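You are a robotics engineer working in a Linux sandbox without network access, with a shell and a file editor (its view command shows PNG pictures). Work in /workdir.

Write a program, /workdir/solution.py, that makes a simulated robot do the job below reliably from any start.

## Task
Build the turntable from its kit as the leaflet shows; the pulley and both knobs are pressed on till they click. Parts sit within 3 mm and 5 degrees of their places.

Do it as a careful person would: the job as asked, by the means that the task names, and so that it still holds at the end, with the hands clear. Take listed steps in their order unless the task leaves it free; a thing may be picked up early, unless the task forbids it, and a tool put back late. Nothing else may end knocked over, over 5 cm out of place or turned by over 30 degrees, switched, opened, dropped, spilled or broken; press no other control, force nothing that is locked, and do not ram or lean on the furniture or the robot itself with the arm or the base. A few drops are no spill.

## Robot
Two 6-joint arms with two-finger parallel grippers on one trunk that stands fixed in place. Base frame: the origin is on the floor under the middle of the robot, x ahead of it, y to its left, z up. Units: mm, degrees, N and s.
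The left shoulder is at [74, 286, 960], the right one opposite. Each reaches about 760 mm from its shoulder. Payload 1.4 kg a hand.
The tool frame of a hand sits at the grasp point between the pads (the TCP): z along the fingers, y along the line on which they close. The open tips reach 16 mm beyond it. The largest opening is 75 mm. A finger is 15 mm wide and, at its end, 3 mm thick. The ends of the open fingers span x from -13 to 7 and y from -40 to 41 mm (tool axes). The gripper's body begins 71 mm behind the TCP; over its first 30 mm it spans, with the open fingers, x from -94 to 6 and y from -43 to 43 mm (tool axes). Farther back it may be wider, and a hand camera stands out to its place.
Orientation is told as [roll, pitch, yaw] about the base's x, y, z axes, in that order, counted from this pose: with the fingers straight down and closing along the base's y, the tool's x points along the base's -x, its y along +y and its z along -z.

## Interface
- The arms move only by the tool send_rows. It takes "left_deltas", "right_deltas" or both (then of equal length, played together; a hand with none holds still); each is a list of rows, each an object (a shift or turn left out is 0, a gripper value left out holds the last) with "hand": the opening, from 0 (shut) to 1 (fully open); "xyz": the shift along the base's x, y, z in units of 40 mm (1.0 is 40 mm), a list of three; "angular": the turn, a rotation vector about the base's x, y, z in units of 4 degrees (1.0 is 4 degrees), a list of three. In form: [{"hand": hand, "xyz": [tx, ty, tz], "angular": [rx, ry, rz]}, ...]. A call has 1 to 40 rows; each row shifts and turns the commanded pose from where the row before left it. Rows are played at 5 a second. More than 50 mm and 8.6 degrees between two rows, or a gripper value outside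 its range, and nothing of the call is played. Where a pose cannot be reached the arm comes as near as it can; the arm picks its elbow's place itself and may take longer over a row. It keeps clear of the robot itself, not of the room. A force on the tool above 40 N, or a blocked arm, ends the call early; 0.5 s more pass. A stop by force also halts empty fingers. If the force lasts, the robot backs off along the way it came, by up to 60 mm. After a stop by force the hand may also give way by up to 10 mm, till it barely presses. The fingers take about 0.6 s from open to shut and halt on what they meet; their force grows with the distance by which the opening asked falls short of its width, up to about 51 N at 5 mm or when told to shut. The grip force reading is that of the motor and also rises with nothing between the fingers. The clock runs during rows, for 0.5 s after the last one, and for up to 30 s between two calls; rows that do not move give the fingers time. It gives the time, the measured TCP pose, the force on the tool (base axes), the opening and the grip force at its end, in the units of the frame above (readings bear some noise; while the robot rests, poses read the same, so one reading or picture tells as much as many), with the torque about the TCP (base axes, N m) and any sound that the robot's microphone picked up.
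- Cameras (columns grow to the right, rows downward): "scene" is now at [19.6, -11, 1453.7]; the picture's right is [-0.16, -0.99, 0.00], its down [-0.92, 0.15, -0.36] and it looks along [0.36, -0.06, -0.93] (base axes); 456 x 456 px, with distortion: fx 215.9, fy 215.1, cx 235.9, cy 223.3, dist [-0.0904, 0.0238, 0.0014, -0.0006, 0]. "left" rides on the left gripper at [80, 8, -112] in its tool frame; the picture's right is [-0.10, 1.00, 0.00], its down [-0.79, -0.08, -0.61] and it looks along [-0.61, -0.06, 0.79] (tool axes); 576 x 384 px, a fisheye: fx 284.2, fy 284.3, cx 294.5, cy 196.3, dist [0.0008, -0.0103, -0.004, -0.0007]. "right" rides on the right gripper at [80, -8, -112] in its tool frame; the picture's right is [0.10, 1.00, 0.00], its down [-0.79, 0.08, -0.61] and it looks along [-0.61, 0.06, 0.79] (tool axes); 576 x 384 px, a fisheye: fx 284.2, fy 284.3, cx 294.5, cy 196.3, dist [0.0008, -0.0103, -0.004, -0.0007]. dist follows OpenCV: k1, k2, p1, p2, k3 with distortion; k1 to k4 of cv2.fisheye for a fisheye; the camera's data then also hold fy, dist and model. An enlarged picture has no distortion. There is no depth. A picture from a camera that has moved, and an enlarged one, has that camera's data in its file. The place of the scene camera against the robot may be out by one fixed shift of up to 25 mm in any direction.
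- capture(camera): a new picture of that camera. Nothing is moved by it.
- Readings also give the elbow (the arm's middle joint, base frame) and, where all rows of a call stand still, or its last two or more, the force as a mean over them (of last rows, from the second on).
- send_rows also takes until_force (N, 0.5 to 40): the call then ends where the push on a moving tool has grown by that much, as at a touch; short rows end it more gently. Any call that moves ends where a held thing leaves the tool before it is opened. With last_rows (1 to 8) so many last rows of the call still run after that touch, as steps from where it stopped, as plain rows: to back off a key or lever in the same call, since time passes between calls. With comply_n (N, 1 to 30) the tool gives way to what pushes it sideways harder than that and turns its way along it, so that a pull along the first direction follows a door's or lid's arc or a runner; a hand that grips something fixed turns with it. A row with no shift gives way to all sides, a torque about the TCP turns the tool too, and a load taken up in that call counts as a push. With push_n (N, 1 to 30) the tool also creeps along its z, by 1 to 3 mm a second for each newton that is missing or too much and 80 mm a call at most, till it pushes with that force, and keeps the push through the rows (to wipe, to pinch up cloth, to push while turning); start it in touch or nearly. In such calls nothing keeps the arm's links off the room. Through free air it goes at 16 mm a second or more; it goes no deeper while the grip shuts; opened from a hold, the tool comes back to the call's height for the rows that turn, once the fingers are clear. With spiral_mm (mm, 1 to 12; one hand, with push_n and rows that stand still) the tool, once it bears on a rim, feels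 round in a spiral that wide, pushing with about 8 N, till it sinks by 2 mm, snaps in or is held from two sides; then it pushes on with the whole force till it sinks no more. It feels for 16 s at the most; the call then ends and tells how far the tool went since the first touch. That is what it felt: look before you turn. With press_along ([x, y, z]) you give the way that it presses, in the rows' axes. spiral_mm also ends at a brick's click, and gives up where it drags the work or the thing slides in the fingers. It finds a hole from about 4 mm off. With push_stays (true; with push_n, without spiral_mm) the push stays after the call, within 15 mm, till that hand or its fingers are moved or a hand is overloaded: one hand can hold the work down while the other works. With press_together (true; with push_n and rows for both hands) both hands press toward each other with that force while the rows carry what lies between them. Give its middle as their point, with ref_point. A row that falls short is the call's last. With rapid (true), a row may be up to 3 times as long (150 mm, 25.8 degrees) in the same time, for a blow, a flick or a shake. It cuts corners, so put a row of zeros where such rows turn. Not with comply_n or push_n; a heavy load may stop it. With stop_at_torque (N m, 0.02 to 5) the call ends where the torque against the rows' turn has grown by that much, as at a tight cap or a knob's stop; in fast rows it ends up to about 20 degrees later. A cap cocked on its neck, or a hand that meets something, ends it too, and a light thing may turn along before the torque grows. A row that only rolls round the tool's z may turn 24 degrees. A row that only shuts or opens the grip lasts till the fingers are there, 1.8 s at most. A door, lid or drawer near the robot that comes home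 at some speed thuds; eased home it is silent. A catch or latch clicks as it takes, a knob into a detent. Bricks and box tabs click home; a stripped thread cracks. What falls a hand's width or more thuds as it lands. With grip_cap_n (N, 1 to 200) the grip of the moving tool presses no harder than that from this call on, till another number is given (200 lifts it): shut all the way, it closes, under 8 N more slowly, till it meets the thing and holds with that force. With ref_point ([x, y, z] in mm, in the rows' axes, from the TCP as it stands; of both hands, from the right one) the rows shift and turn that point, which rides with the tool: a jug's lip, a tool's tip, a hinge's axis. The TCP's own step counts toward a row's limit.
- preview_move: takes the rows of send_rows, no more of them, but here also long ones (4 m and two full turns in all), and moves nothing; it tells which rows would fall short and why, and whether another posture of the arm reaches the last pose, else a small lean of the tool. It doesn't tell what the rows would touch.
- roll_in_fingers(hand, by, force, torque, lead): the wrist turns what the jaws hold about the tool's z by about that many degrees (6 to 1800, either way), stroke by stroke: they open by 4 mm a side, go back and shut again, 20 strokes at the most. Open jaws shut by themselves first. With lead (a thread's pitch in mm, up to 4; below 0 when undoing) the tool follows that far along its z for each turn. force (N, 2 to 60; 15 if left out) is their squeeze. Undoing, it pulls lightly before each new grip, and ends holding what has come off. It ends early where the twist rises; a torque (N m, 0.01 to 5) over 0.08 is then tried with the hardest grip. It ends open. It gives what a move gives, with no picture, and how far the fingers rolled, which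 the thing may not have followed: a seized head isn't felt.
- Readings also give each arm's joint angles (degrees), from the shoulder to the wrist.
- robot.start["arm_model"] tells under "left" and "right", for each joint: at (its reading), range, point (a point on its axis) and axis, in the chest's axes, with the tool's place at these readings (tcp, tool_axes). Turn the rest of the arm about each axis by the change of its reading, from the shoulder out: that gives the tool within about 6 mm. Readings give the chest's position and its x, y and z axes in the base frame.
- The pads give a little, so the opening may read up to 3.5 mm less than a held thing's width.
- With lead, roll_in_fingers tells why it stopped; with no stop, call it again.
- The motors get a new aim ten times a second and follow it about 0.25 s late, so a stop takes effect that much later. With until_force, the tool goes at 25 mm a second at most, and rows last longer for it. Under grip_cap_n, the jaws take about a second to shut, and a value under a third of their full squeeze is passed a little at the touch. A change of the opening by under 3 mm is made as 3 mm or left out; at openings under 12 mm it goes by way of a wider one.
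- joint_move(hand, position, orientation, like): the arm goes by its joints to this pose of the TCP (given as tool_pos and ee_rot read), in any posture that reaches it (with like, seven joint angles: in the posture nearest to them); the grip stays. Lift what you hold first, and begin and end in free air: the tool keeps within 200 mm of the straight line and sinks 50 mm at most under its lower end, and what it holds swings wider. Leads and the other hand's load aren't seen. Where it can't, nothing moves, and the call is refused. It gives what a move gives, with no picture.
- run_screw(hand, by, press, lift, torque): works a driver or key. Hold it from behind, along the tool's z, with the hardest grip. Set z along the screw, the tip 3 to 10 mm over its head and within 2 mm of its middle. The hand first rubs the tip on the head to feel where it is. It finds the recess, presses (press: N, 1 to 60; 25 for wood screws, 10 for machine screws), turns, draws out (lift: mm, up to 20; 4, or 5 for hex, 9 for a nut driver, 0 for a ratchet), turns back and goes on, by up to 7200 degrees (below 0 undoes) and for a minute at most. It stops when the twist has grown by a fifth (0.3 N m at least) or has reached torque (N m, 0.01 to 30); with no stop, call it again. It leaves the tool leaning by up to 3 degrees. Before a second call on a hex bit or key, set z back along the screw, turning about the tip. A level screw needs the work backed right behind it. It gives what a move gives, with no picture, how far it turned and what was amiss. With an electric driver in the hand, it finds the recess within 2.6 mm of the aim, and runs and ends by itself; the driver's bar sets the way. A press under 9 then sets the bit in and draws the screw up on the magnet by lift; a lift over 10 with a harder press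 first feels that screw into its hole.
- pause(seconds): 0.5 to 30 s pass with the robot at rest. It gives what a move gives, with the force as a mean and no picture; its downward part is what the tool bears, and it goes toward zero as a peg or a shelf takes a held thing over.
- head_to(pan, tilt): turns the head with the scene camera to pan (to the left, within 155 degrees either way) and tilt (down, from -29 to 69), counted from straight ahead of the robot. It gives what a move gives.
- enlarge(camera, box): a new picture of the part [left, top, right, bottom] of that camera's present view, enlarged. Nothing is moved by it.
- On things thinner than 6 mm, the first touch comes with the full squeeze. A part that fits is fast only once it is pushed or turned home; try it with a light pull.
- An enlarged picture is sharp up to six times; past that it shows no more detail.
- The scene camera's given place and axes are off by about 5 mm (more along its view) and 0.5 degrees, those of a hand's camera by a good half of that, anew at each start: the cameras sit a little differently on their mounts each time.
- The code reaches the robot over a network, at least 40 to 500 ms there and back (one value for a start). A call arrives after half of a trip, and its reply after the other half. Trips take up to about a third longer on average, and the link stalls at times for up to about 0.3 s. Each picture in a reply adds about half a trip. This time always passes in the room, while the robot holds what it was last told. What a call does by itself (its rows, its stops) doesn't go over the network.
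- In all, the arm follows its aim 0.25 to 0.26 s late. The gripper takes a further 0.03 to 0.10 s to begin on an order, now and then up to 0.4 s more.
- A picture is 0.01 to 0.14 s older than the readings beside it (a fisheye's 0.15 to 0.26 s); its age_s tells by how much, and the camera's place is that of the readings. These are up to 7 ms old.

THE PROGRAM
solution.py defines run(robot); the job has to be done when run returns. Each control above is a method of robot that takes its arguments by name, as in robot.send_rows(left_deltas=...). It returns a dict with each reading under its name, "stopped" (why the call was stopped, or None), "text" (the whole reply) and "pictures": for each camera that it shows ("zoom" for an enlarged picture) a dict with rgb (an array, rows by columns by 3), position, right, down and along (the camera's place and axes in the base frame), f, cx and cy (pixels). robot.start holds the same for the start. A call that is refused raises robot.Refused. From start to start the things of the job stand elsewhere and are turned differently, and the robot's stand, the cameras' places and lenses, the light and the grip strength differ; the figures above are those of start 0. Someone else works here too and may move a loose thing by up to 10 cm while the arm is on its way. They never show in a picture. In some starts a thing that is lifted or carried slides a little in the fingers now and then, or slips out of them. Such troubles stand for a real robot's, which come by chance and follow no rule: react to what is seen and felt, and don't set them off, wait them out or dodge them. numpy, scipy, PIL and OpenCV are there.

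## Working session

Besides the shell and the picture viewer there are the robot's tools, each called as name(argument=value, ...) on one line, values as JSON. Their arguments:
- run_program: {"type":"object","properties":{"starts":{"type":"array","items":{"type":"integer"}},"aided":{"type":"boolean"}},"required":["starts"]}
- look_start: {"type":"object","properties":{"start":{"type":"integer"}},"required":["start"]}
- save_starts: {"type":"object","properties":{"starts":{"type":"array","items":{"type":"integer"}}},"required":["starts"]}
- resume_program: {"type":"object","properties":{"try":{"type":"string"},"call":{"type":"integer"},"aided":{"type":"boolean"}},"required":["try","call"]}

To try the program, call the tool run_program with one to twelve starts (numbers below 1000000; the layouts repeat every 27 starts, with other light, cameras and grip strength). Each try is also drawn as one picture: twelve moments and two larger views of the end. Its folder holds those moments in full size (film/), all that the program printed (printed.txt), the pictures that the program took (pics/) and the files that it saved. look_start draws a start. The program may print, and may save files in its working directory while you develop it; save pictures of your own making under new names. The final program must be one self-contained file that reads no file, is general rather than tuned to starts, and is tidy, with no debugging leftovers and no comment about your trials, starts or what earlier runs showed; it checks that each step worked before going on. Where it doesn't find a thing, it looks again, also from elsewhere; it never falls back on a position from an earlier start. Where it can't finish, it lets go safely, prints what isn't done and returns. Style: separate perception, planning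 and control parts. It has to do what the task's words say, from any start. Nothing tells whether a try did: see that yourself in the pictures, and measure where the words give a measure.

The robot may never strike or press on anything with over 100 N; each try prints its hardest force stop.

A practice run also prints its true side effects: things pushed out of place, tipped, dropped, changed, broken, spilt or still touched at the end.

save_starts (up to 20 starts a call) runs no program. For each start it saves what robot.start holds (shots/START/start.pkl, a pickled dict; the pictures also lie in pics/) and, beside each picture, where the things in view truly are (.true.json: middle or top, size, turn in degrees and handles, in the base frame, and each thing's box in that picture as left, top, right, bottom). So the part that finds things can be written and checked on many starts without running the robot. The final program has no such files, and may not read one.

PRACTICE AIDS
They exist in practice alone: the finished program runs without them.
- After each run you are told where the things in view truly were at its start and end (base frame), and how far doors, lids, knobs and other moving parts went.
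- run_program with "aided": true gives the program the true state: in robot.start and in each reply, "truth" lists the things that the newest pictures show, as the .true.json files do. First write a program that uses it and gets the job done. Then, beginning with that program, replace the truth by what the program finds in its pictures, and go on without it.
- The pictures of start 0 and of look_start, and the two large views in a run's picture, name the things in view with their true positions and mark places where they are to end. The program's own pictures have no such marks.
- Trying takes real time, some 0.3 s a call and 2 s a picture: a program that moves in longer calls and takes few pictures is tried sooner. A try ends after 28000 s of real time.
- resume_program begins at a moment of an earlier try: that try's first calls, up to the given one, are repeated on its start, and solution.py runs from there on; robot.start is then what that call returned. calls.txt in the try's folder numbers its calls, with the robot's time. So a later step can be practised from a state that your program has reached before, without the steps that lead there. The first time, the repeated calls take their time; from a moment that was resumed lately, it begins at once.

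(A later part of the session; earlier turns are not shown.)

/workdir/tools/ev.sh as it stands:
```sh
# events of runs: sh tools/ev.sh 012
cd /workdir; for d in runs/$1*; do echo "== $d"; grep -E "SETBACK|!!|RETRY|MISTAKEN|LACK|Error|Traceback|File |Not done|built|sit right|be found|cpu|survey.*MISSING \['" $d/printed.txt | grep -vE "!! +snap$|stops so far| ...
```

run_program(starts=[83,84,85,86,87,88,89,90,91,92,93,94])

```text
start 83: the program ran to its end; ended at 1110 s after 765 calls; force stops 0; side effects: none; picture: runs/024_start83/film.png
truly, at the start (base frame, mm): turntable plinth middle [465.0, 50.0, 797.0], turned -90.0 degrees; brass bearing middle [402.0, -203.0, 774.0], turned 15.0 degrees; steel spindle middle [463.0, -299.0, 793.0], turned -109.0 degrees; spoked platter middle [395.0, 350.0, 766.0], turned -90.0 degrees; cork mat middle [659.0, 337.0, 766.0], turned -89.0 degrees; record weight middle [298.0, -227.0, 772.0], turned 69.0 degrees; blue motor middle [462.0, -237.0, 782.0], turned -81.0 degrees; idler wheel middle [364.0, -369.0, 764.0], turned -49.0 degrees; arm pillar middle [635.0, 22.0, 796.0], turned 153.0 degrees; arm rest middle [500.0, -220.0, 793.0], turned -90.0 degrees; tone arm middle [586.0, -253.0, 771.0], turned 0.0 degrees; counterweight ring middle [306.0, -88.0, 766.0], turned -76.0 degrees; brass pulley middle [299.0, -157.0, 767.0], turned -52.0 degrees; cream knob middle [573.0, -411.0, 762.0], turned -166.0 degrees; cream knob middle [377.0, -129.0, 767.0], turned -161.0 degrees; turntable kit board middle [485.0, 50.0, 766.0], turned -90.0 degrees
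truly, at the end (base frame, mm): turntable plinth middle [465.0, 50.0, 797.0], turned -90.0 degrees; spoked platter middle [453.0, 84.0, 822.0], turned 180.0 degrees; cork mat middle [453.0, 85.0, 836.0], turned -129.0 degrees; record weight middle [453.0, 84.0, 857.0], turned 99.0 degrees; idler wheel middle [525.0, 157.0, 822.0], turned -50.0 degrees; arm pillar middle [527.0, -58.0, 818.0], turned 135.0 degrees; arm rest middle [445.0, -58.0, 815.0], turned -90.0 degrees; tone arm middle [464.0, -64.0, 845.0], turned -90.0 degrees; counterweight ring middle [557.0, -57.0, 846.0], turned -140.0 degrees; brass pulley middle [550.0, 160.0, 823.0], turned -72.0 degrees; cream knob middle [373.0, -22.0, 809.0], turned -79.0 degrees; cream knob middle [373.0, 178.0, 809.0], turned -91.0 degrees

start 84: the program ran to its end; ended at 888 s after 689 calls; force stops 0; side effects: none; picture: runs/024_start84/film.png
truly, at the start (base frame, mm): turntable plinth middle [494.0, 20.0, 797.0], turned -176.0 degrees; brass bearing middle [363.0, -308.0, 774.0], turned 103.0 degrees; steel spindle middle [339.0, -137.0, 784.0], turned 121.0 degrees; spoked platter middle [445.0, 300.0, 766.0], turned -90.0 degrees; cork mat middle [678.0, 312.0, 766.0], turned -168.0 degrees; record weight middle [358.0, -383.0, 772.0], turned 109.0 degrees; blue motor middle [704.0, -309.0, 782.0], turned -46.0 degrees; idler wheel middle [429.0, -349.0, 764.0], turned 169.0 degrees; arm pillar middle [442.0, -173.0, 796.0], turned 58.0 degrees; arm rest middle [550.0, -270.0, 793.0], turned -90.0 degrees; tone arm middle [636.0, -303.0, 771.0], turned 0.0 degrees; counterweight ring middle [327.0, -211.0, 762.0], turned 84.0 degrees; brass pulley middle [485.0, -329.0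, 767.0], turned 96.0 degrees; cream knob middle [607.0, -448.0, 763.0], turned -84.0 degrees; cream knob middle [496.0, -374.0, 767.0], turned 110.0 degrees; turntable kit board middle [535.0, 0.0, 766.0], turned -90.0 degrees
truly, at the end (base frame, mm): turntable plinth middle [494.0, 20.0, 797.0], turned -176.0 degrees; steel spindle middle [528.0, 35.0, 823.0], turned 144.0 degrees; spoked platter middle [528.0, 34.0, 822.0], turned -86.0 degrees; cork mat middle [528.0, 34.0, 836.0], turned 157.0 degrees; record weight middle [528.0, 35.0, 857.0], turned 143.0 degrees; blue motor middle [610.0, -56.0, 804.0], turned -2.0 degrees; idler wheel middle [605.0, -32.0, 822.0], turned -167.0 degrees; arm pillar middle [391.0, -49.0, 818.0], turned 2.0 degrees; arm rest middle [385.0, 32.0, 815.0], turned 4.0 degrees; tone arm middle [380.0, 14.0, 845.0], turned -175.0 degrees; counterweight ring middle [394.0, -80.0, 846.0], turned 81.0 degrees; brass pulley middle [610.0, -56.0, 823.0], turned 147.0 degrees; cream knob middle [416.0, 107.0, 809.0], turned 29.0 degrees; cream knob middle [615.0, 121.0, 809.0], turned -116.0 degrees

start 85: the program ran to its end; ended at 1190 s after 878 calls; force stops 0; side effects: none; picture: runs/024_start85/film.png
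truly, at the start (base frame, mm): turntable plinth middle [520.0, 10.0, 797.0], turned 80.0 degrees; brass bearing middle [356.0, -356.0, 774.0], turned 1.0 degrees; steel spindle middle [290.0, -378.0, 784.0], turned -150.0 degrees; spoked platter middle [439.0, 341.0, 766.0], turned -143.0 degrees; cork mat middle [671.0, 293.0, 766.0], turned 90.0 degrees; record weight middle [354.0, -417.0, 772.0], turned -10.0 degrees; blue motor middle [429.0, -345.0, 782.0], turned -64.0 degrees; idler wheel middle [650.0, -348.0, 764.0], turned 132.0 degrees; arm pillar middle [643.0, -198.0, 796.0], turned -115.0 degrees; arm rest middle [500.0, -270.0, 793.0], turned -90.0 degrees; tone arm middle [586.0, -303.0, 771.0], turned 0.0 degrees; counterweight ring middle [504.0, -317.0, 766.0], turned 22.0 degrees; brass pulley middle [303.0, -129.0, 767.0], turned -14.0 degrees; cream knob middle [387.0, -260.0, 767.0], turned 11.0 degrees; cream knob middle [286.0, -273.0, 763.0], turned 172.0 degrees; turntable kit board middle [485.0, 0.0, 766.0], turned -90.0 degrees
truly, at the end (base frame, mm): turntable plinth middle [520.0, 10.0, 797.0], turned 80.0 degrees; steel spindle middle [526.0, -26.0, 823.0], turned 160.0 degrees; spoked platter middle [526.0, -26.0, 822.0], turned 170.0 degrees; cork mat middle [527.0, -27.0, 836.0], turned 61.0 degrees; record weight middle [526.0, -27.0, 857.0], turned -80.0 degrees; blue motor middle [418.0, -83.0, 804.0], turned -84.0 degrees; idler wheel middle [442.0, -85.0, 822.0], turned 152.0 degrees; arm pillar middle [478.0, 127.0, 818.0], turned -75.0 degrees; arm rest middle [559.0, 113.0, 815.0], turned 80.0 degrees; tone arm middle [542.0, 122.0, 845.0], turned 81.0 degrees; counterweight ring middle [449.0, 132.0, 846.0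], turned -93.0 degrees; brass pulley middle [418.0, -83.0, 823.0], turned -74.0 degrees; cream knob middle [589.0, -132.0, 809.0], turned -103.0 degrees; cream knob middle [623.0, 65.0, 809.0], turned -81.0 degrees

start 86: the program ran to its end; ended at 697 s after 623 calls; force stops 0; side effects: none; picture: runs/024_start86/film.png
truly, at the start (base frame, mm): turntable plinth middle [415.0, 0.0, 797.0], turned -90.0 degrees; brass bearing middle [374.0, -193.0, 774.0], turned -41.0 degrees; steel spindle middle [328.0, -435.0, 793.0], turned 148.0 degrees; spoked platter middle [341.0, 358.0, 766.0], turned 3.0 degrees; cork mat middle [533.0, 371.0, 766.0], turned -176.0 degrees; record weight middle [308.0, -316.0, 772.0], turned 82.0 degrees; blue motor middle [591.0, -158.0, 782.0], turned 111.0 degrees; idler wheel middle [408.0, -381.0, 764.0], turned 32.0 degrees; arm pillar middle [253.0, 21.0, 796.0], turned 46.0 degrees; arm rest middle [450.0, -270.0, 793.0], turned -90.0 degrees; tone arm middle [536.0, -303.0, 771.0], turned 0.0 degrees; counterweight ring middle [589.0, -301.0, 766.0], turned -175.0 degrees; brass pulley middle [446.0, -449.0, 758.0], turned 120.0 degrees; cream knob middle [340.0, -248.0, 767.0], turned 166.0 degrees; cream knob middle [489.0, -369.0, 767.0], turned -38.0 degrees; turntable kit board middle [435.0, 0.0, 766.0], turned -90.0 degrees
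truly, at the end (base frame, mm): turntable plinth middle [415.0, 0.0, 797.0], turned -90.0 degrees; steel spindle middle [402.0, 35.0, 823.0], turned -83.0 degrees; spoked platter middle [402.0, 35.0, 822.0], turned -90.0 degrees; cork mat middle [402.0, 34.0, 836.0], turned -166.0 degrees; record weight middle [403.0, 34.0, 857.0], turned -108.0 degrees; blue motor middle [500.0, 110.0, 804.0], turned 122.0 degrees; idler wheel middle [475.0, 107.0, 822.0], turned 82.0 degrees; arm pillar middle [477.0, -108.0, 818.0], turned 66.0 degrees; arm rest middle [395.0, -108.0, 815.0], turned -90.0 degrees; tone arm middle [414.0, -115.0, 845.0], turned -89.0 degrees; counterweight ring middle [509.0, -108.0, 846.0], turned -176.0 degrees; brass pulley middle [500.0, 110.0, 823.0], turned -111.0 degrees; cream knob middle [323.0, -72.0, 809.0], turned 166.0 degrees; cream knob middle [323.0, 128.0, 809.0], turned 131.0 degrees

start 87: the program ran to its end; ended at 964 s after 656 calls; force stops 0; side effects: none; picture: runs/024_start87/film.png
truly, at the start (base frame, mm): turntable plinth middle [465.0, 0.0, 797.0], turned -90.0 degrees; brass bearing middle [444.0, -399.0, 774.0], turned 147.0 degrees; steel spindle middle [638.0, -291.0, 793.0], turned 0.0 degrees; spoked platter middle [395.0, 300.0, 766.0], turned -90.0 degrees; cork mat middle [619.0, 358.0, 766.0], turned -158.0 degrees; record weight middle [375.0, -447.0, 770.0], turned 3.0 degrees; blue motor middle [307.0, -71.0, 782.0], turned 27.0 degrees; idler wheel middle [302.0, -428.0, 764.0], turned -6.0 degrees; arm pillar middle [650.0, 28.0, 796.0], turned -117.0 degrees; arm rest middle [500.0, -270.0, 793.0], turned -90.0 degrees; tone arm middle [586.0, -303.0, 771.0],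 turned 0.0 degrees; counterweight ring middle [551.0, -447.0, 763.0], turned 35.0 degrees; brass pulley middle [451.0, -297.0, 767.0], turned 179.0 degrees; cream knob middle [300.0, -143.0, 767.0], turned 157.0 degrees; cream knob middle [337.0, -300.0, 767.0], turned 84.0 degrees; turntable kit board middle [485.0, 0.0, 766.0], turned -90.0 degrees
truly, at the end (base frame, mm): turntable plinth middle [465.0, 0.0, 797.0], turned -90.0 degrees; steel spindle middle [453.0, 34.0, 823.0], turned 40.0 degrees; spoked platter middle [453.0, 34.0, 822.0], turned -180.0 degrees; cork mat middle [453.0, 34.0, 836.0], turned 163.0 degrees; record weight middle [453.0, 34.0, 857.0], turned 116.0 degrees; idler wheel middle [525.0, 107.0, 822.0], turned -15.0 degrees; arm pillar middle [527.0, -107.0, 818.0], turned -106.0 degrees; arm rest middle [445.0, -107.0, 815.0], turned -90.0 degrees; tone arm middle [464.0, -114.0, 845.0], turned -89.0 degrees; counterweight ring middle [558.0, -107.0, 846.0], turned 110.0 degrees; brass pulley middle [549.0, 110.0, 823.0], turned 159.0 degrees; cream knob middle [373.0, 128.0, 809.0], turned 117.0 degrees; cream knob middle [373.0, -72.0, 809.0], turned -136.0 degrees

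start 88: the program ran to its end; ended at 2354 s after 1532 calls; force stops 0; side effects: none; picture: runs/024_start88/film.png
truly, at the start (base frame, mm): turntable plinth middle [534.0, -16.0, 797.0], turned 178.0 degrees; brass bearing middle [444.0, -567.0, 764.0], turned -5.0 degrees; steel spindle middle [341.0, -460.0, 793.0], turned 23.0 degrees; spoked platter middle [441.0, 206.0, 766.0], turned -90.0 degrees; cork mat middle [680.0, 278.0, 766.0], turned 64.0 degrees; record weight middle [433.0, -211.0, 772.0], turned 157.0 degrees; blue motor middle [345.0, -281.0, 782.0], turned -71.0 degrees; idler wheel middle [503.0, -283.0, 764.0], turned 75.0 degrees; arm pillar middle [342.0, -45.0, 796.0], turned -30.0 degrees; arm rest middle [542.0, -364.0, 793.0], turned -90.0 degrees; tone arm middle [628.0, -398.0, 771.0], turned 0.0 degrees; counterweight ring middle [350.0, -352.0, 766.0], turned 21.0 degrees; brass pulley middle [374.0, -394.0, 767.0], turned -127.0 degrees; cream knob middle [690.0, -399.0, 767.0], turned -87.0 degrees; cream knob middle [401.0, -295.0, 767.0], turned -133.0 degrees; turntable kit board middle [529.0, -94.0, 766.0], turned -90.0 degrees
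truly, at the end (base frame, mm): turntable plinth middle [534.0, -16.0, 797.0], turned 178.0 degrees; spoked platter middle [570.0, -5.0, 822.0], turned -92.0 degrees; cork mat middle [570.0, -5.0, 836.0], turned 32.0 degrees; record weight middle [570.0, -6.0, 857.0], turned 176.0 degrees; blue motor middle [641.0, -104.0, 804.0], turned -73.0 degrees; idler wheel middle [640.0, -79.0, 822.0], turned 134.0 degrees; arm pillar middle [425.0, -74.0, 818.0], turned -89.0 degrees; arm rest middle [427.0, 7.0, 815.0], turned -2.0 degrees; tone arm middle [420.0, -11.0, 845.0], turned 178.0 degrees; counterweight ring middle [553.0, 267.0, 771.0], turned -70.0 degrees; brass pulley middle [641.0, -104.0, 823.0], turned -158.0 degrees; cream knob middle [665.0, 72.0, 809.0], turned -87.0 degrees

start 89: the program ran to its end; ended at 1040 s after 628 calls; force stops 0; side effects: none; picture: runs/024_start89/film.png
truly, at the start (base frame, mm): turntable plinth middle [539.0, -116.0, 797.0], turned 174.0 degrees; brass bearing middle [436.0, -302.0, 774.0], turned -90.0 degrees; steel spindle middle [499.0, -424.0, 793.0], turned 108.0 degrees; spoked platter middle [449.0, 244.0, 766.0], turned -89.0 degrees; cork mat middle [675.0, 195.0, 766.0], turned 76.0 degrees; record weight middle [419.0, -499.0, 772.0], turned 19.0 degrees; blue motor middle [348.0, -412.0, 782.0], turned 82.0 degrees; idler wheel middle [576.0, -532.0, 764.0], turned 85.0 degrees; arm pillar middle [686.0, -278.0, 796.0], turned -71.0 degrees; arm rest middle [550.0, -370.0, 793.0], turned -90.0 degrees; tone arm middle [636.0, -403.0, 771.0], turned 0.0 degrees; counterweight ring middle [462.0, -378.0, 766.0], turned 88.0 degrees; brass pulley middle [346.0, -227.0,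 767.0], turned 80.0 degrees; cream knob middle [572.0, -416.0, 767.0], turned -145.0 degrees; cream knob middle [712.0, -443.0, 767.0], turned 52.0 degrees; turntable kit board middle [535.0, -100.0, 766.0], turned -90.0 degrees
truly, at the end (base frame, mm): turntable plinth middle [539.0, -116.0, 797.0], turned 174.0 degrees; steel spindle middle [576.0, -107.0, 823.0], turned 83.0 degrees; spoked platter middle [577.0, -107.0, 822.0], turned -96.0 degrees; cork mat middle [577.0, -107.0, 836.0], turned 50.0 degrees; record weight middle [576.0, -108.0, 857.0], turned 73.0 degrees; blue motor middle [640.0, -211.0, 804.0], turned 107.0 degrees; idler wheel middle [640.0, -186.0, 822.0], turned 121.0 degrees; arm pillar middle [426.0, -166.0, 818.0], turned -56.0 degrees; arm rest middle [434.0, -86.0, 815.0], turned -6.0 degrees; tone arm middle [426.0, -103.0, 845.0], turned 175.0 degrees; counterweight ring middle [424.0, -197.0, 846.0], turned -138.0 degrees; brass pulley middle [640.0, -211.0, 823.0], turned 76.0 degrees; cream knob middle [676.0, -37.0, 809.0], turned 169.0 degrees; cream knob middle [477.0, -17.0, 809.0], turned 100.0 degrees

start 90: the program ran to its end; ended at 1018 s after 695 calls; force stops 0; side effects: none; picture: runs/024_start90/film.png
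truly, at the start (base frame, mm): turntable plinth middle [415.0, 100.0, 797.0], turned -90.0 degrees; brass bearing middle [506.0, -137.0, 774.0], turned -156.0 degrees; steel spindle middle [351.0, -279.0, 793.0], turned 88.0 degrees; spoked platter middle [337.0, 373.0, 766.0], turned 10.0 degrees; cork mat middle [564.0, 453.0, 766.0], turned -41.0 degrees; record weight middle [264.0, -257.0, 772.0], turned -125.0 degrees; blue motor middle [318.0, -121.0, 782.0], turned -25.0 degrees; idler wheel middle [265.0, 11.0, 764.0], turned -3.0 degrees; arm pillar middle [599.0, 158.0, 796.0], turned -47.0 degrees; arm rest middle [450.0, -170.0, 793.0], turned -90.0 degrees; tone arm middle [579.0, -38.0, 771.0], turned -6.0 degrees; counterweight ring middle [265.0, -114.0, 766.0], turned -173.0 degrees; brass pulley middle [525.0, -359.0, 758.0], turned -165.0 degrees; cream knob middle [517.0, -263.0, 767.0], turned -68.0 degrees; cream knob middle [417.0, -323.0, 767.0], turned 112.0 degrees; turntable kit board middle [435.0, 100.0, 766.0], turned -90.0 degrees
truly, at the end (base frame, mm): turntable plinth middle [415.0, 100.0, 797.0], turned -90.0 degrees; spoked platter middle [403.0, 134.0, 822.0], turned 0.0 degrees; cork mat middle [403.0, 134.0, 836.0], turned 18.0 degrees; record weight middle [403.0, 134.0, 857.0], turned -85.0 degrees; blue motor middle [499.0, 210.0, 804.0], turned -35.0 degrees; idler wheel middle [475.0, 207.0, 822.0], turned 137.0 degrees; arm pillar middle [477.0, -8.0, 818.0], turned -67.0 degrees; arm rest middle [395.0, -8.0, 815.0], turned -90.0 degrees; tone arm middle [414.0, -14.0, 845.0], turned -90.0 degrees; counterweight ring middle [509.0, -7.0, 846.0], turned -123.0 degrees; brass pulley middle [499.0, 210.0, 823.0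], turned -32.0 degrees; cream knob middle [323.0, 228.0, 809.0], turned -18.0 degrees; cream knob middle [323.0, 28.0, 809.0], turned -168.0 degrees

start 91: the program ran to its end; ended at 865 s after 724 calls; force stops 0; side effects: none; picture: runs/024_start91/film.png
truly, at the start (base frame, mm): turntable plinth middle [465.0, 50.0, 797.0], turned -90.0 degrees; brass bearing middle [335.0, -268.0, 774.0], turned -119.0 degrees; steel spindle middle [429.0, -256.0, 793.0], turned 93.0 degrees; spoked platter middle [395.0, 350.0, 766.0], turned -90.0 degrees; cork mat middle [609.0, 381.0, 766.0], turned 41.0 degrees; record weight middle [349.0, -370.0, 772.0], turned -26.0 degrees; blue motor middle [633.0, 54.0, 782.0], turned -157.0 degrees; idler wheel middle [428.0, -149.0, 764.0], turned 56.0 degrees; arm pillar middle [760.0, -244.0, 764.0], turned -92.0 degrees; arm rest middle [500.0, -220.0, 793.0], turned -90.0 degrees; tone arm middle [586.0, -253.0, 771.0], turned 0.0 degrees; counterweight ring middle [340.0, -132.0, 766.0], turned 168.0 degrees; brass pulley middle [532.0, -353.0, 767.0], turned 157.0 degrees; cream knob middle [309.0, -212.0, 767.0], turned -40.0 degrees; cream knob middle [658.0, -106.0, 767.0], turned 85.0 degrees; turntable kit board middle [485.0, 50.0, 766.0], turned -90.0 degrees
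truly, at the end (base frame, mm): turntable plinth middle [465.0, 50.0, 797.0], turned -90.0 degrees; steel spindle middle [453.0, 84.0, 823.0], turned 130.0 degrees; spoked platter middle [453.0, 84.0, 822.0], turned -90.0 degrees; cork mat middle [453.0, 85.0, 836.0], turned -9.0 degrees; record weight middle [453.0, 85.0, 857.0], turned 44.0 degrees; blue motor middle [550.0, 160.0, 804.0], turned -147.0 degrees; idler wheel middle [525.0, 157.0, 822.0], turned 86.0 degrees; arm pillar middle [527.0, -58.0, 818.0], turned 16.0 degrees; arm rest middle [445.0, -58.0, 815.0], turned -90.0 degrees; tone arm middle [464.0, -64.0, 845.0], turned -89.0 degrees; counterweight ring middle [557.0, -56.0, 846.0], turned 131.0 degrees; brass pulley middle [550.0, 160.0, 823.0], turned 118.0 degrees; cream knob middle [373.0, 178.0, 809.0], turned 20.0 degrees; cream knob middle [373.0, -22.0, 809.0], turned 104.0 degrees

start 92: the program ran to its end; ended at 1175 s after 742 calls; force stops 0; side effects: none; picture: runs/024_start92/film.png
truly, at the start (base frame, mm): turntable plinth middle [415.0, -100.0, 797.0], turned -90.0 degrees; brass bearing middle [254.0, 8.0, 774.0], turned -135.0 degrees; steel spindle middle [453.0, -545.0, 784.0], turned -114.0 degrees; spoked platter middle [345.0, 200.0, 766.0], turned -90.0 degrees; cork mat middle [609.0, 246.0, 766.0], turned -95.0 degrees; record weight middle [274.0, -497.0, 772.0], turned 74.0 degrees; blue motor middle [267.0, -193.0, 782.0], turned 166.0 degrees; idler wheel middle [329.0, -303.0, 764.0], turned -81.0 degrees; arm pillar middle [302.0, -429.0, 796.0], turned -28.0 degrees; arm rest middle [450.0, -370.0, 793.0], turned -90.0 degrees; tone arm middle [536.0, -403.0, 771.0],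 turned 0.0 degrees; counterweight ring middle [566.0, -267.0, 766.0], turned 11.0 degrees; brass pulley middle [390.0, -327.0, 767.0], turned 158.0 degrees; cream knob middle [257.0, -281.0, 767.0], turned -175.0 degrees; cream knob middle [541.0, -558.0, 762.0], turned 158.0 degrees; turntable kit board middle [435.0, -100.0, 766.0], turned -90.0 degrees
truly, at the end (base frame, mm): turntable plinth middle [415.0, -100.0, 797.0], turned -90.0 degrees; steel spindle middle [402.0, -65.0, 823.0], turned -70.0 degrees; spoked platter middle [402.0, -66.0, 822.0], turned -180.0 degrees; cork mat middle [403.0, -65.0, 836.0], turned 6.0 degrees; record weight middle [403.0, -65.0, 857.0], turned 134.0 degrees; blue motor middle [500.0, 10.0, 804.0], turned -114.0 degrees; idler wheel middle [475.0, 7.0, 822.0], turned 109.0 degrees; arm pillar middle [476.0, -208.0, 818.0], turned -18.0 degrees; arm rest middle [395.0, -208.0, 815.0], turned -90.0 degrees; tone arm middle [413.0, -214.0, 845.0], turned -90.0 degrees; counterweight ring middle [507.0, -207.0, 846.0], turned -11.0 degrees; brass pulley middle [500.0, 10.0, 823.0], turned 129.0 degrees; cream knob middle [323.0, 28.0, 809.0], turned -65.0 degrees; cream knob middle [323.0, -172.0, 809.0], turned -140.0 degrees

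start 93: the program ran to its end; ended at 1061 s after 672 calls; force stops 0; side effects: none; picture: runs/024_start93/film.png
truly, at the start (base frame, mm): turntable plinth middle [483.0, -33.0, 797.0], turned -163.0 degrees; brass bearing middle [400.0, -225.0, 774.0], turned 121.0 degrees; steel spindle middle [321.0, -489.0, 793.0], turned -174.0 degrees; spoked platter middle [398.0, 292.0, 766.0], turned 68.0 degrees; cork mat middle [642.0, 319.0, 766.0], turned -133.0 degrees; record weight middle [360.0, -414.0, 772.0], turned 70.0 degrees; blue motor middle [307.0, -252.0, 782.0], turned -97.0 degrees; idler wheel middle [291.0, -424.0, 763.0], turned 2.0 degrees; arm pillar middle [661.0, -389.0, 796.0], turned -176.0 degrees; arm rest middle [500.0, -320.0, 793.0], turned -90.0 degrees; tone arm middle [586.0, -353.0, 771.0], turned 0.0 degrees; counterweight ring middle [523.0, -446.0, 766.0], turned 132.0 degrees; brass pulley middle [550.0, -220.0, 767.0], turned -141.0 degrees; cream knob middle [445.0, -500.0, 762.0], turned -155.0 degrees; cream knob middle [454.0, -291.0, 767.0], turned -110.0 degrees; turntable kit board middle [485.0, -50.0, 766.0], turned -90.0 degrees
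truly, at the end (base frame, mm): turntable plinth middle [483.0, -33.0, 797.0], turned -163.0 degrees; steel spindle middle [513.0, -11.0, 823.0], turned -104.0 degrees; spoked platter middle [512.0, -12.0, 822.0], turned 16.0 degrees; cork mat middle [512.0, -11.0, 836.0], turned -166.0 degrees; record weight middle [512.0, -11.0, 857.0], turned -83.0 degrees; blue motor middle [613.0, -82.0, 804.0], turned -90.0 degrees; idler wheel middle [603.0, -60.0, 822.0], turned -1.0 degrees; arm pillar middle [398.0, -123.0, 818.0], turned -140.0 degrees; arm rest middle [374.0, -44.0, 815.0], turned 17.0 degrees; tone arm middle [373.0, -65.0, 845.0], turned -162.0 degrees; counterweight ring middle [408.0, -152.0, 846.0], turned 168.0 degrees; brass pulley middle [613.0, -82.0, 823.0], turned -143.0 degrees; cream knob middle [579.0, 92.0, 809.0], turned -24.0 degrees; cream knob middle [388.0, 34.0, 809.0], turned -134.0 degrees

start 94: the program ran to its end; ended at 1514 s after 890 calls; force stops 0; side effects: none; picture: runs/024_start94/film.png
truly, at the start (base frame, mm): turntable plinth middle [463.0, -11.0, 797.0], turned -87.0 degrees; brass bearing middle [251.0, 103.0, 774.0], turned -117.0 degrees; steel spindle middle [377.0, -209.0, 770.0], turned -78.0 degrees; spoked platter middle [345.0, 300.0, 766.0], turned -90.0 degrees; cork mat middle [628.0, 308.0, 766.0], turned 75.0 degrees; record weight middle [269.0, -421.0, 772.0], turned -177.0 degrees; blue motor middle [347.0, -477.0, 766.0], turned -4.0 degrees; idler wheel middle [612.0, -344.0, 764.0], turned 91.0 degrees; arm pillar middle [253.0, -156.0, 796.0], turned -14.0 degrees; arm rest middle [450.0, -270.0, 793.0], turned -90.0 degrees; tone arm middle [536.0, -303.0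, 771.0], turned 0.0 degrees; counterweight ring middle [293.0, -79.0, 766.0], turned -99.0 degrees; brass pulley middle [246.0, -296.0, 767.0], turned 117.0 degrees; cream knob middle [381.0, -364.0, 767.0], turned 156.0 degrees; cream knob middle [596.0, -263.0, 767.0], turned -68.0 degrees; turntable kit board middle [435.0, 0.0, 766.0], turned -90.0 degrees
truly, at the end (base frame, mm): turntable plinth middle [463.0, -11.0, 797.0], turned -87.0 degrees; steel spindle middle [449.0, 23.0, 823.0], turned 124.0 degrees; spoked platter middle [449.0, 22.0, 822.0], turned -177.0 degrees; cork mat middle [449.0, 22.0, 836.0], turned 38.0 degrees; record weight middle [450.0, 23.0, 857.0], turned 144.0 degrees; blue motor middle [542.0, 103.0, 804.0], turned 102.0 degrees; idler wheel middle [517.0, 99.0, 822.0], turned 174.0 degrees; arm pillar middle [531.0, -115.0, 818.0], turned -79.0 degrees; arm rest middle [449.0, -120.0, 815.0], turned -87.0 degrees; tone arm middle [468.0, -126.0, 845.0], turned -86.0 degrees; counterweight ring middle [562.0, -113.0, 846.0], turned 155.0 degrees; brass pulley middle [542.0, 103.0, 823.0], turned 47.0 degrees; cream knob middle [365.0, 112.0, 809.0], turned 149.0 degrees; cream knob middle [375.0, -88.0, 809.0], turned 15.0 degrees
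```

```bash
cd /workdir; sh tools/ev.sh 024 110 9; awk '/^weight: fitted/{f=1} f' runs/024_start88/printed.txt | grep -v " loc \|track\|kinds\|inspect True\|grip " | sed 's/  */ /g' | cut -c1-150 | head -90
```

```text
== runs/024_start83
316x512 SETBACK the knob is no longer where it was
655x946 RETRY tone arm
The turntable is built.
765x1109 cpu 202
== runs/024_start84
The turntable is built.
689x888 cpu 141
== runs/024_start85
127x180 !! stopped in row 13 (right hand): the held thing left the tool; the commanded thud
128x182 SETBACK the spindle slipped out of the fingers
303x415 RETRY tone knob
708x959 !! stopped in row 7 (left hand): the held thing left the tool; the commanded p thud
709x961 SETBACK the tone arm slipped out of the fingers
783x1061 !! stopped in row 5 (right hand): the held thing left the tool; the commanded 
784x1062 SETBACK the weight slipped out of the fingers
785x1064 travel LACK 6.6 weight False 180 [-125. -412.3 130.2]
The turntable is built.
== runs/024_start86
The turntable is built.
623x697 cpu 106
== runs/024_start87
The turntable is built.
656x963 cpu 136
== runs/024_start88
83x151 RETRY bearing
255x387 SETBACK the knob isn't where it was seen
714x1047 !! stopped in row 5 (right hand): the held thing left the tool; the commanded 
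715x1048 SETBACK the ring slipped out of the fingers
780x1152 SETBACK the left camera has lost the board
840x1244 !! stopped in row 10 (left hand): the held thing left the tool; the commanded 
841x1246 SETBACK the ring slipped out of the fingers
4x 875 1295 SETBACK the left camera has lost the board
1180 1792 !! stopped in row 7 (left hand): the held thing left the tool; the commanded p thud
== runs/024_start89
245x405 SETBACK the knob is no longer where it was
The turntable is built.
628x1040 cpu 123
== runs/024_start90
The turntable is built.
695x1018 cpu 156
== runs/024_start91
The turntable is built.
724x865 cpu 136
== runs/024_start92
14x11 survey MISSING ['bearing']
324x638 SETBACK the knob isn't where it was set down
558x952 RETRY rest
The turntable is built.
742x1175 cpu 227
== runs/024_start93
The turntable is built.
672x1061 cpu 125
== runs/024_start94
14x12 survey MISSING ['bearing']
254x588 !! stopped in row 8 (left hand): the held thing left the tool; the commanded p thud
255x590 SETBACK the spindle slipped out of the fingers
269x601 survey MISSING ['spindle']
659x1188 RETRY rest
736x1293 !! stopped in row 7 (right hand): the held thing left the tool; the commanded 
737x1295 SETBACK the tone arm slipped out of the fingers
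738x1296 travel LACK 6.4 tone arm False 0 [ 101.3 -244.7 136.8]
The turntable is built.
weight: fitted
 697 1022 leg ring right [-0. -0. 19.5] ax[0. 0.] lean 2 cost 2.0 b 0 0.1s
 700 1030 leg ring right [ 0.9 -0. 19.5] ax[-5. 0.] lean 5 cost 1.6 b 0 0.1s
 713 1044 held #1032 0.72,0.72/230 [ 1.8 -0. 19.1] ax[-5.3 0.1] at [-177.8 -259.6 23.1] t0.6
 713 1044 next [-105.4 -12.2 80.5] t0.0 lean 5 True 0.0s
 714 1047 !! stopped in row 5 (right hand): the held thing left the tool; the commanded 
 715 1048 SETBACK the ring slipped out of the fingers
ring: the ring slipped out of the fingers
 plinth 0.77
 730 1058 survey True 3s [ 5. 77.7 0. ] t0.0 -1.5 ring [-176 -257 7] t1 0.80 MISSING []
 730 1058 leg ring right [ 1. -0. 21.5] ax[-5. 0.] lean 6 cost 13.4 b 1 5.1s
 733 1077 leg ring right [ 1. -0. 21.5] ax[-5. 0.] lean 5 cost 13.3 b 1 0.1s
 743 1089 held #1049 0.78,0.78/217 [ 0.2 0. 21.4] ax[-5.3 -0.3] at [-175.9 -257.9 22.9] t0.5
 743 1089 next [-165. -126.6 0. ] t0.0 lean 5 False 0.1s
 748 1095 held #1055 0.67,0.67/217 [ 0.2 0.1 21.5] ax[-5.3 -0.6] at [-164.7 -126.1 12.8] t0.0
 751 1098 held #1059 0.41,0.41/217 [ 0.2 0.1 21.6] ax[-5.3 -0.5] at [-164.8 -126.6 2.1] t0.1
 754 1101 held #1063 0.50,0.51/216 [ 0.2 0.1 21.6] ax[-5.3 -0.6] at [-164.6 -126.5 -0.1] t0.1
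 754 1101 lower to -1.5 at [ 0.4 0.1 -0.1] [ 0.1 -0. 0.2] F [-1. 0.3 2.5] 
 759 1107 leg ring left [ 8.5 -0. 18. ] ax[-45. 0.] lean 45 cost 6.2 b 0 0.1s
 764 1131 leg ring left [ 8.5 -0. 18. ] ax[-45. 0.] lean 45 cost 5.6 b 0 0.1s
 777 1145 held #1089 0.87,0.88/264 [ 9.5 -0.1 17.2] ax[-45.3 -0.1] at [-165.3 -126.5 19.4] t0.7
 777 1145 next [115.4 167.8 80.5] t0.0 lean 45 True 0.0s
 780 1152 SETBACK the left camera has lost the board
ring: the left camera has lost the board
 780 1152 next [ 41. 367.8 0. ] t0.0 lean 45 False 5.0s
 785 1166 held #1099 0.90,0.91/265 [ 9.5 -0.1 17.1] ax[-45.4 -0.1] at [ 41.5 367.9 14.3] t0.0
 788 1170 held #1103 0.82,0.82/267 [ 9.8 0. 16.8] ax[-45.4 -0.1] at [ 40. 367.9 2.7] t0.1
 791 1172 held #1107 0.82,0.82/267 [ 9.8 -0. 16.7] ax[-45.6 -0.1] at [ 41.8 367.9 0.1] t0.1
 791 1172 lower to -1.5 at [0.8 0.1 0.1] [-0.1 -0.1 0. ] F [-1.6 0.8 2.1] 
 plinth 0.73
 810 1191 survey True 3s [ 4.9 77.8 0. ] t0.0 -1.5 ring [ 44 368 7] t2 0.74 MISSING []
 813 1206 mount #1114 0.84/913 [ 80.4 9.4 -110.5]
 817 1211 mount #1117 0.82/914 [ 80.2 9.8 -110.5]
 820 1218 leg ring left [ 8.5 0. 18. ] ax[-45. 0.] lean 47 cost 6.2 b 0 0.1s
 823 1224 leg ring left [ 8.5 0. 18. ] ax[-45. 0.] lean 45 cost 5.6 b 0 0.1s
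 839 1240 held #1145 0.94,0.94/254 [ 7.9 -0.1 17.7] ax[-45.2 -0.1] at [ 41.7 368.9 21.3] t0.6
 839 1240 next [115.4 167.9 80.5] t0.0 lean 45 True 0.0s
 840 1244 !! stopped in row 10 (left hand): the held thing left the tool; the commanded 
 841 1246 SETBACK the ring slipped out of the fingers
ring: the ring slipped out of the fingers
 plinth 0.76
 855 1256 survey True 3s [ 5. 77.8 0. ] t0.0 -1.5 ring [ 77 381 7] t1 0.68 MISSING []
 855 1256 leg ring left [ 8.5 -0. 18. ] ax[-45. 0.] lean 46 cost 6.1 b 0 0.1s
 859 1274 leg ring left [ 8.5 -0. 18. ] ax[-45. 0.] lean 45 cost 5.6 b 0 0.1s
 872 1288 held #1166 0.95,0.95/250 [ 8.8 -0.2 17.8] ax[-44.9 0.4] at [ 75.1 382.2 20.6] t0.3
 872 1288 next [115.4 167.9 80.5] t0.0 lean 45 True 0.0s
 875 1295 SETBACK the left camera has lost the board
ring: the left camera has lost the board
 875 1295 next [ 41. 367.8 0. ] t0.0 lean 45 False 4.3s
 880 1309 held #1176 0.93,0.93/251 [ 9. -0.2 17.7] ax[-45. 0.4] at [ 39.6 366.7 13.1] t0.3
 883 1312 held #1180 0.83,0.83,0.83,0.83/254 [ 9.1 -0.1 17.5] ax[-45. 0.4] at [ 40.2 366.6 2.2] t0.1
 886 1315 held #1186 0.84,0.84,0.84,0.84/254 [ 9.1 -0.1 17.5] ax[-45. 0.4] at [ 41.8 366.8 0. ] t0.2
 886 1315 lower to -1.5 at [ 0.8 -1. 0. ] [ 0.1 -0.2 -0.2] F [-1.1 -0.3 1.3] 
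 plinth 0.74
 905 1334 survey True 3s [ 5.1 77.8 0. ] t0.0 -1.5 ring [ 42 366 7] t2 0.75 MISSING []
 908 1348 mount #1195 0.85/916 [ 80.8 9.3 -111.1]
 912 1354 mount #1198 0.82/912 [ 80.6 9.7 -111. ]
 918 1365 mount #1203 0.84/913 [ 80.8 9.5 -111. ]
 922 1370 mount #1206 0.81/913 [ 80.8 9.6 -111. ]
 928 1382 mount #1211 0.85/913 [ 80.7 9.6 -111.1]
 932 1387 mount #1214 0.78/913 [ 80.8 9.5 -111.1]
 935 1394 leg ring left [ 8.5 -0. 18. ] ax[-45. 0.] lean 47 cost 6.3 b 0 0.1s
 938 1401 leg ring left [ 8.5 -0. 18. ] ax[-45. 0.] lean 45 cost 5.7 b 0 0.1s
 948 1413 held #1234 0.97,0.97/258 [ 8.4 -0.1 18. ] ax[-44.9 -0.2] at [ 40.9 366.5 21.3] t0.3
 948 1413 next [115.5 167.8 80.5] t0.0 lean 45 True 0.0s
 951 1421 SETBACK the left camera has lost the board
ring: the left camera has lost the board
 951 1421 next [ 41. 367.8 0. ] t0.0 lean 45 False 4.3s
 956 1434 held #1244 0.93,0.93/259 [ 8.5 -0.2 17.9] ax[-45. -0.] at [ 41. 367.8 11.6] t0.2
 959 1437 held #1248 0.83,0.82/260 [ 8.8 -0.1 17.5] ax[-45. -0.1] at [ 39.5 368.7 2.8] t0.2
 962 1440 held #1252 0.81,0.81/259 [ 8.7 -0.1 17.6] ax[-45. -0.] at [ 42.2 367.9 0.1] t0.2
 962 1440 lower to -1.5 at [1.2 0.1 0.1] [ 0.1 -0.2 0. ] F [-0.5 -0.4 0.6] 
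 plinth 0.76
 981 1459 survey True 2s [ 4.9 77.7 0. ] t0.0 -1.5 ring [ 43 368 7] t2 0.76 MISSING []
 984 1473 mount #1259 0.84/913 [ 80.9 9.1 -111.1]
 988 1478 mount #1262 0.82/912 [ 80.6 9.6 -111. ]
 994 1489 mount #1267 0.84/913 [ 80.8 9.5 -111. ]
 998 1495 mount #1270 0.82/913 [ 80.8 9.6 -111. ]
1004 1506 mount #1275 0.85/913 [ 80.7 9.6 -111.2]
1008 1512 mount #1278 0.78/913 [ 80.8 9.5 -111.1]
1011 1518 leg ring left [ 8.5 -0. 18. ] ax[-45. 0.] lean 47 cost 6.3 b 0 0.1s
1014 1526 leg ring left [ 8.5 -0. 18. ] ax[-45. 0.] lean 45 cost 5.7 b 0 0.1s
1024 1537 held #1298 0.94,0.94/268 [ 8.4 -0.1 19. ] ax[-44.7 -0.2] at [ 42.9 369. 22.4] t0.4
1024 1537 next [115.4 167.8 80.5] t0.0 lean 45 True 0.0s
1027 1545 SETBACK the left camera has lost the board
ring: the left camera has lost the board
1027 1545 next [ 41. 367.8 0. ] t0.0 lean 45 False 4.3s
1032 1559 held #1308 0.91,0.91/269 [ 8.6 -0.2 18.9] ax[-44.9 -0. ] at [ 41.2 367.7 12.9] t0.3
1035 1562 held #1312 0.78,0.78/271 [ 8.7 -0.1 18.7] ax[-44.8 -0.1] at [ 39.9 369.3 3.5] t0.3
1038 1565 held #1316 0.80,0.80/271 [ 8.7 -0.1 18.7] ax[-44.7 -0.1] at [ 42.3 368.8 0.2] t0.4
```

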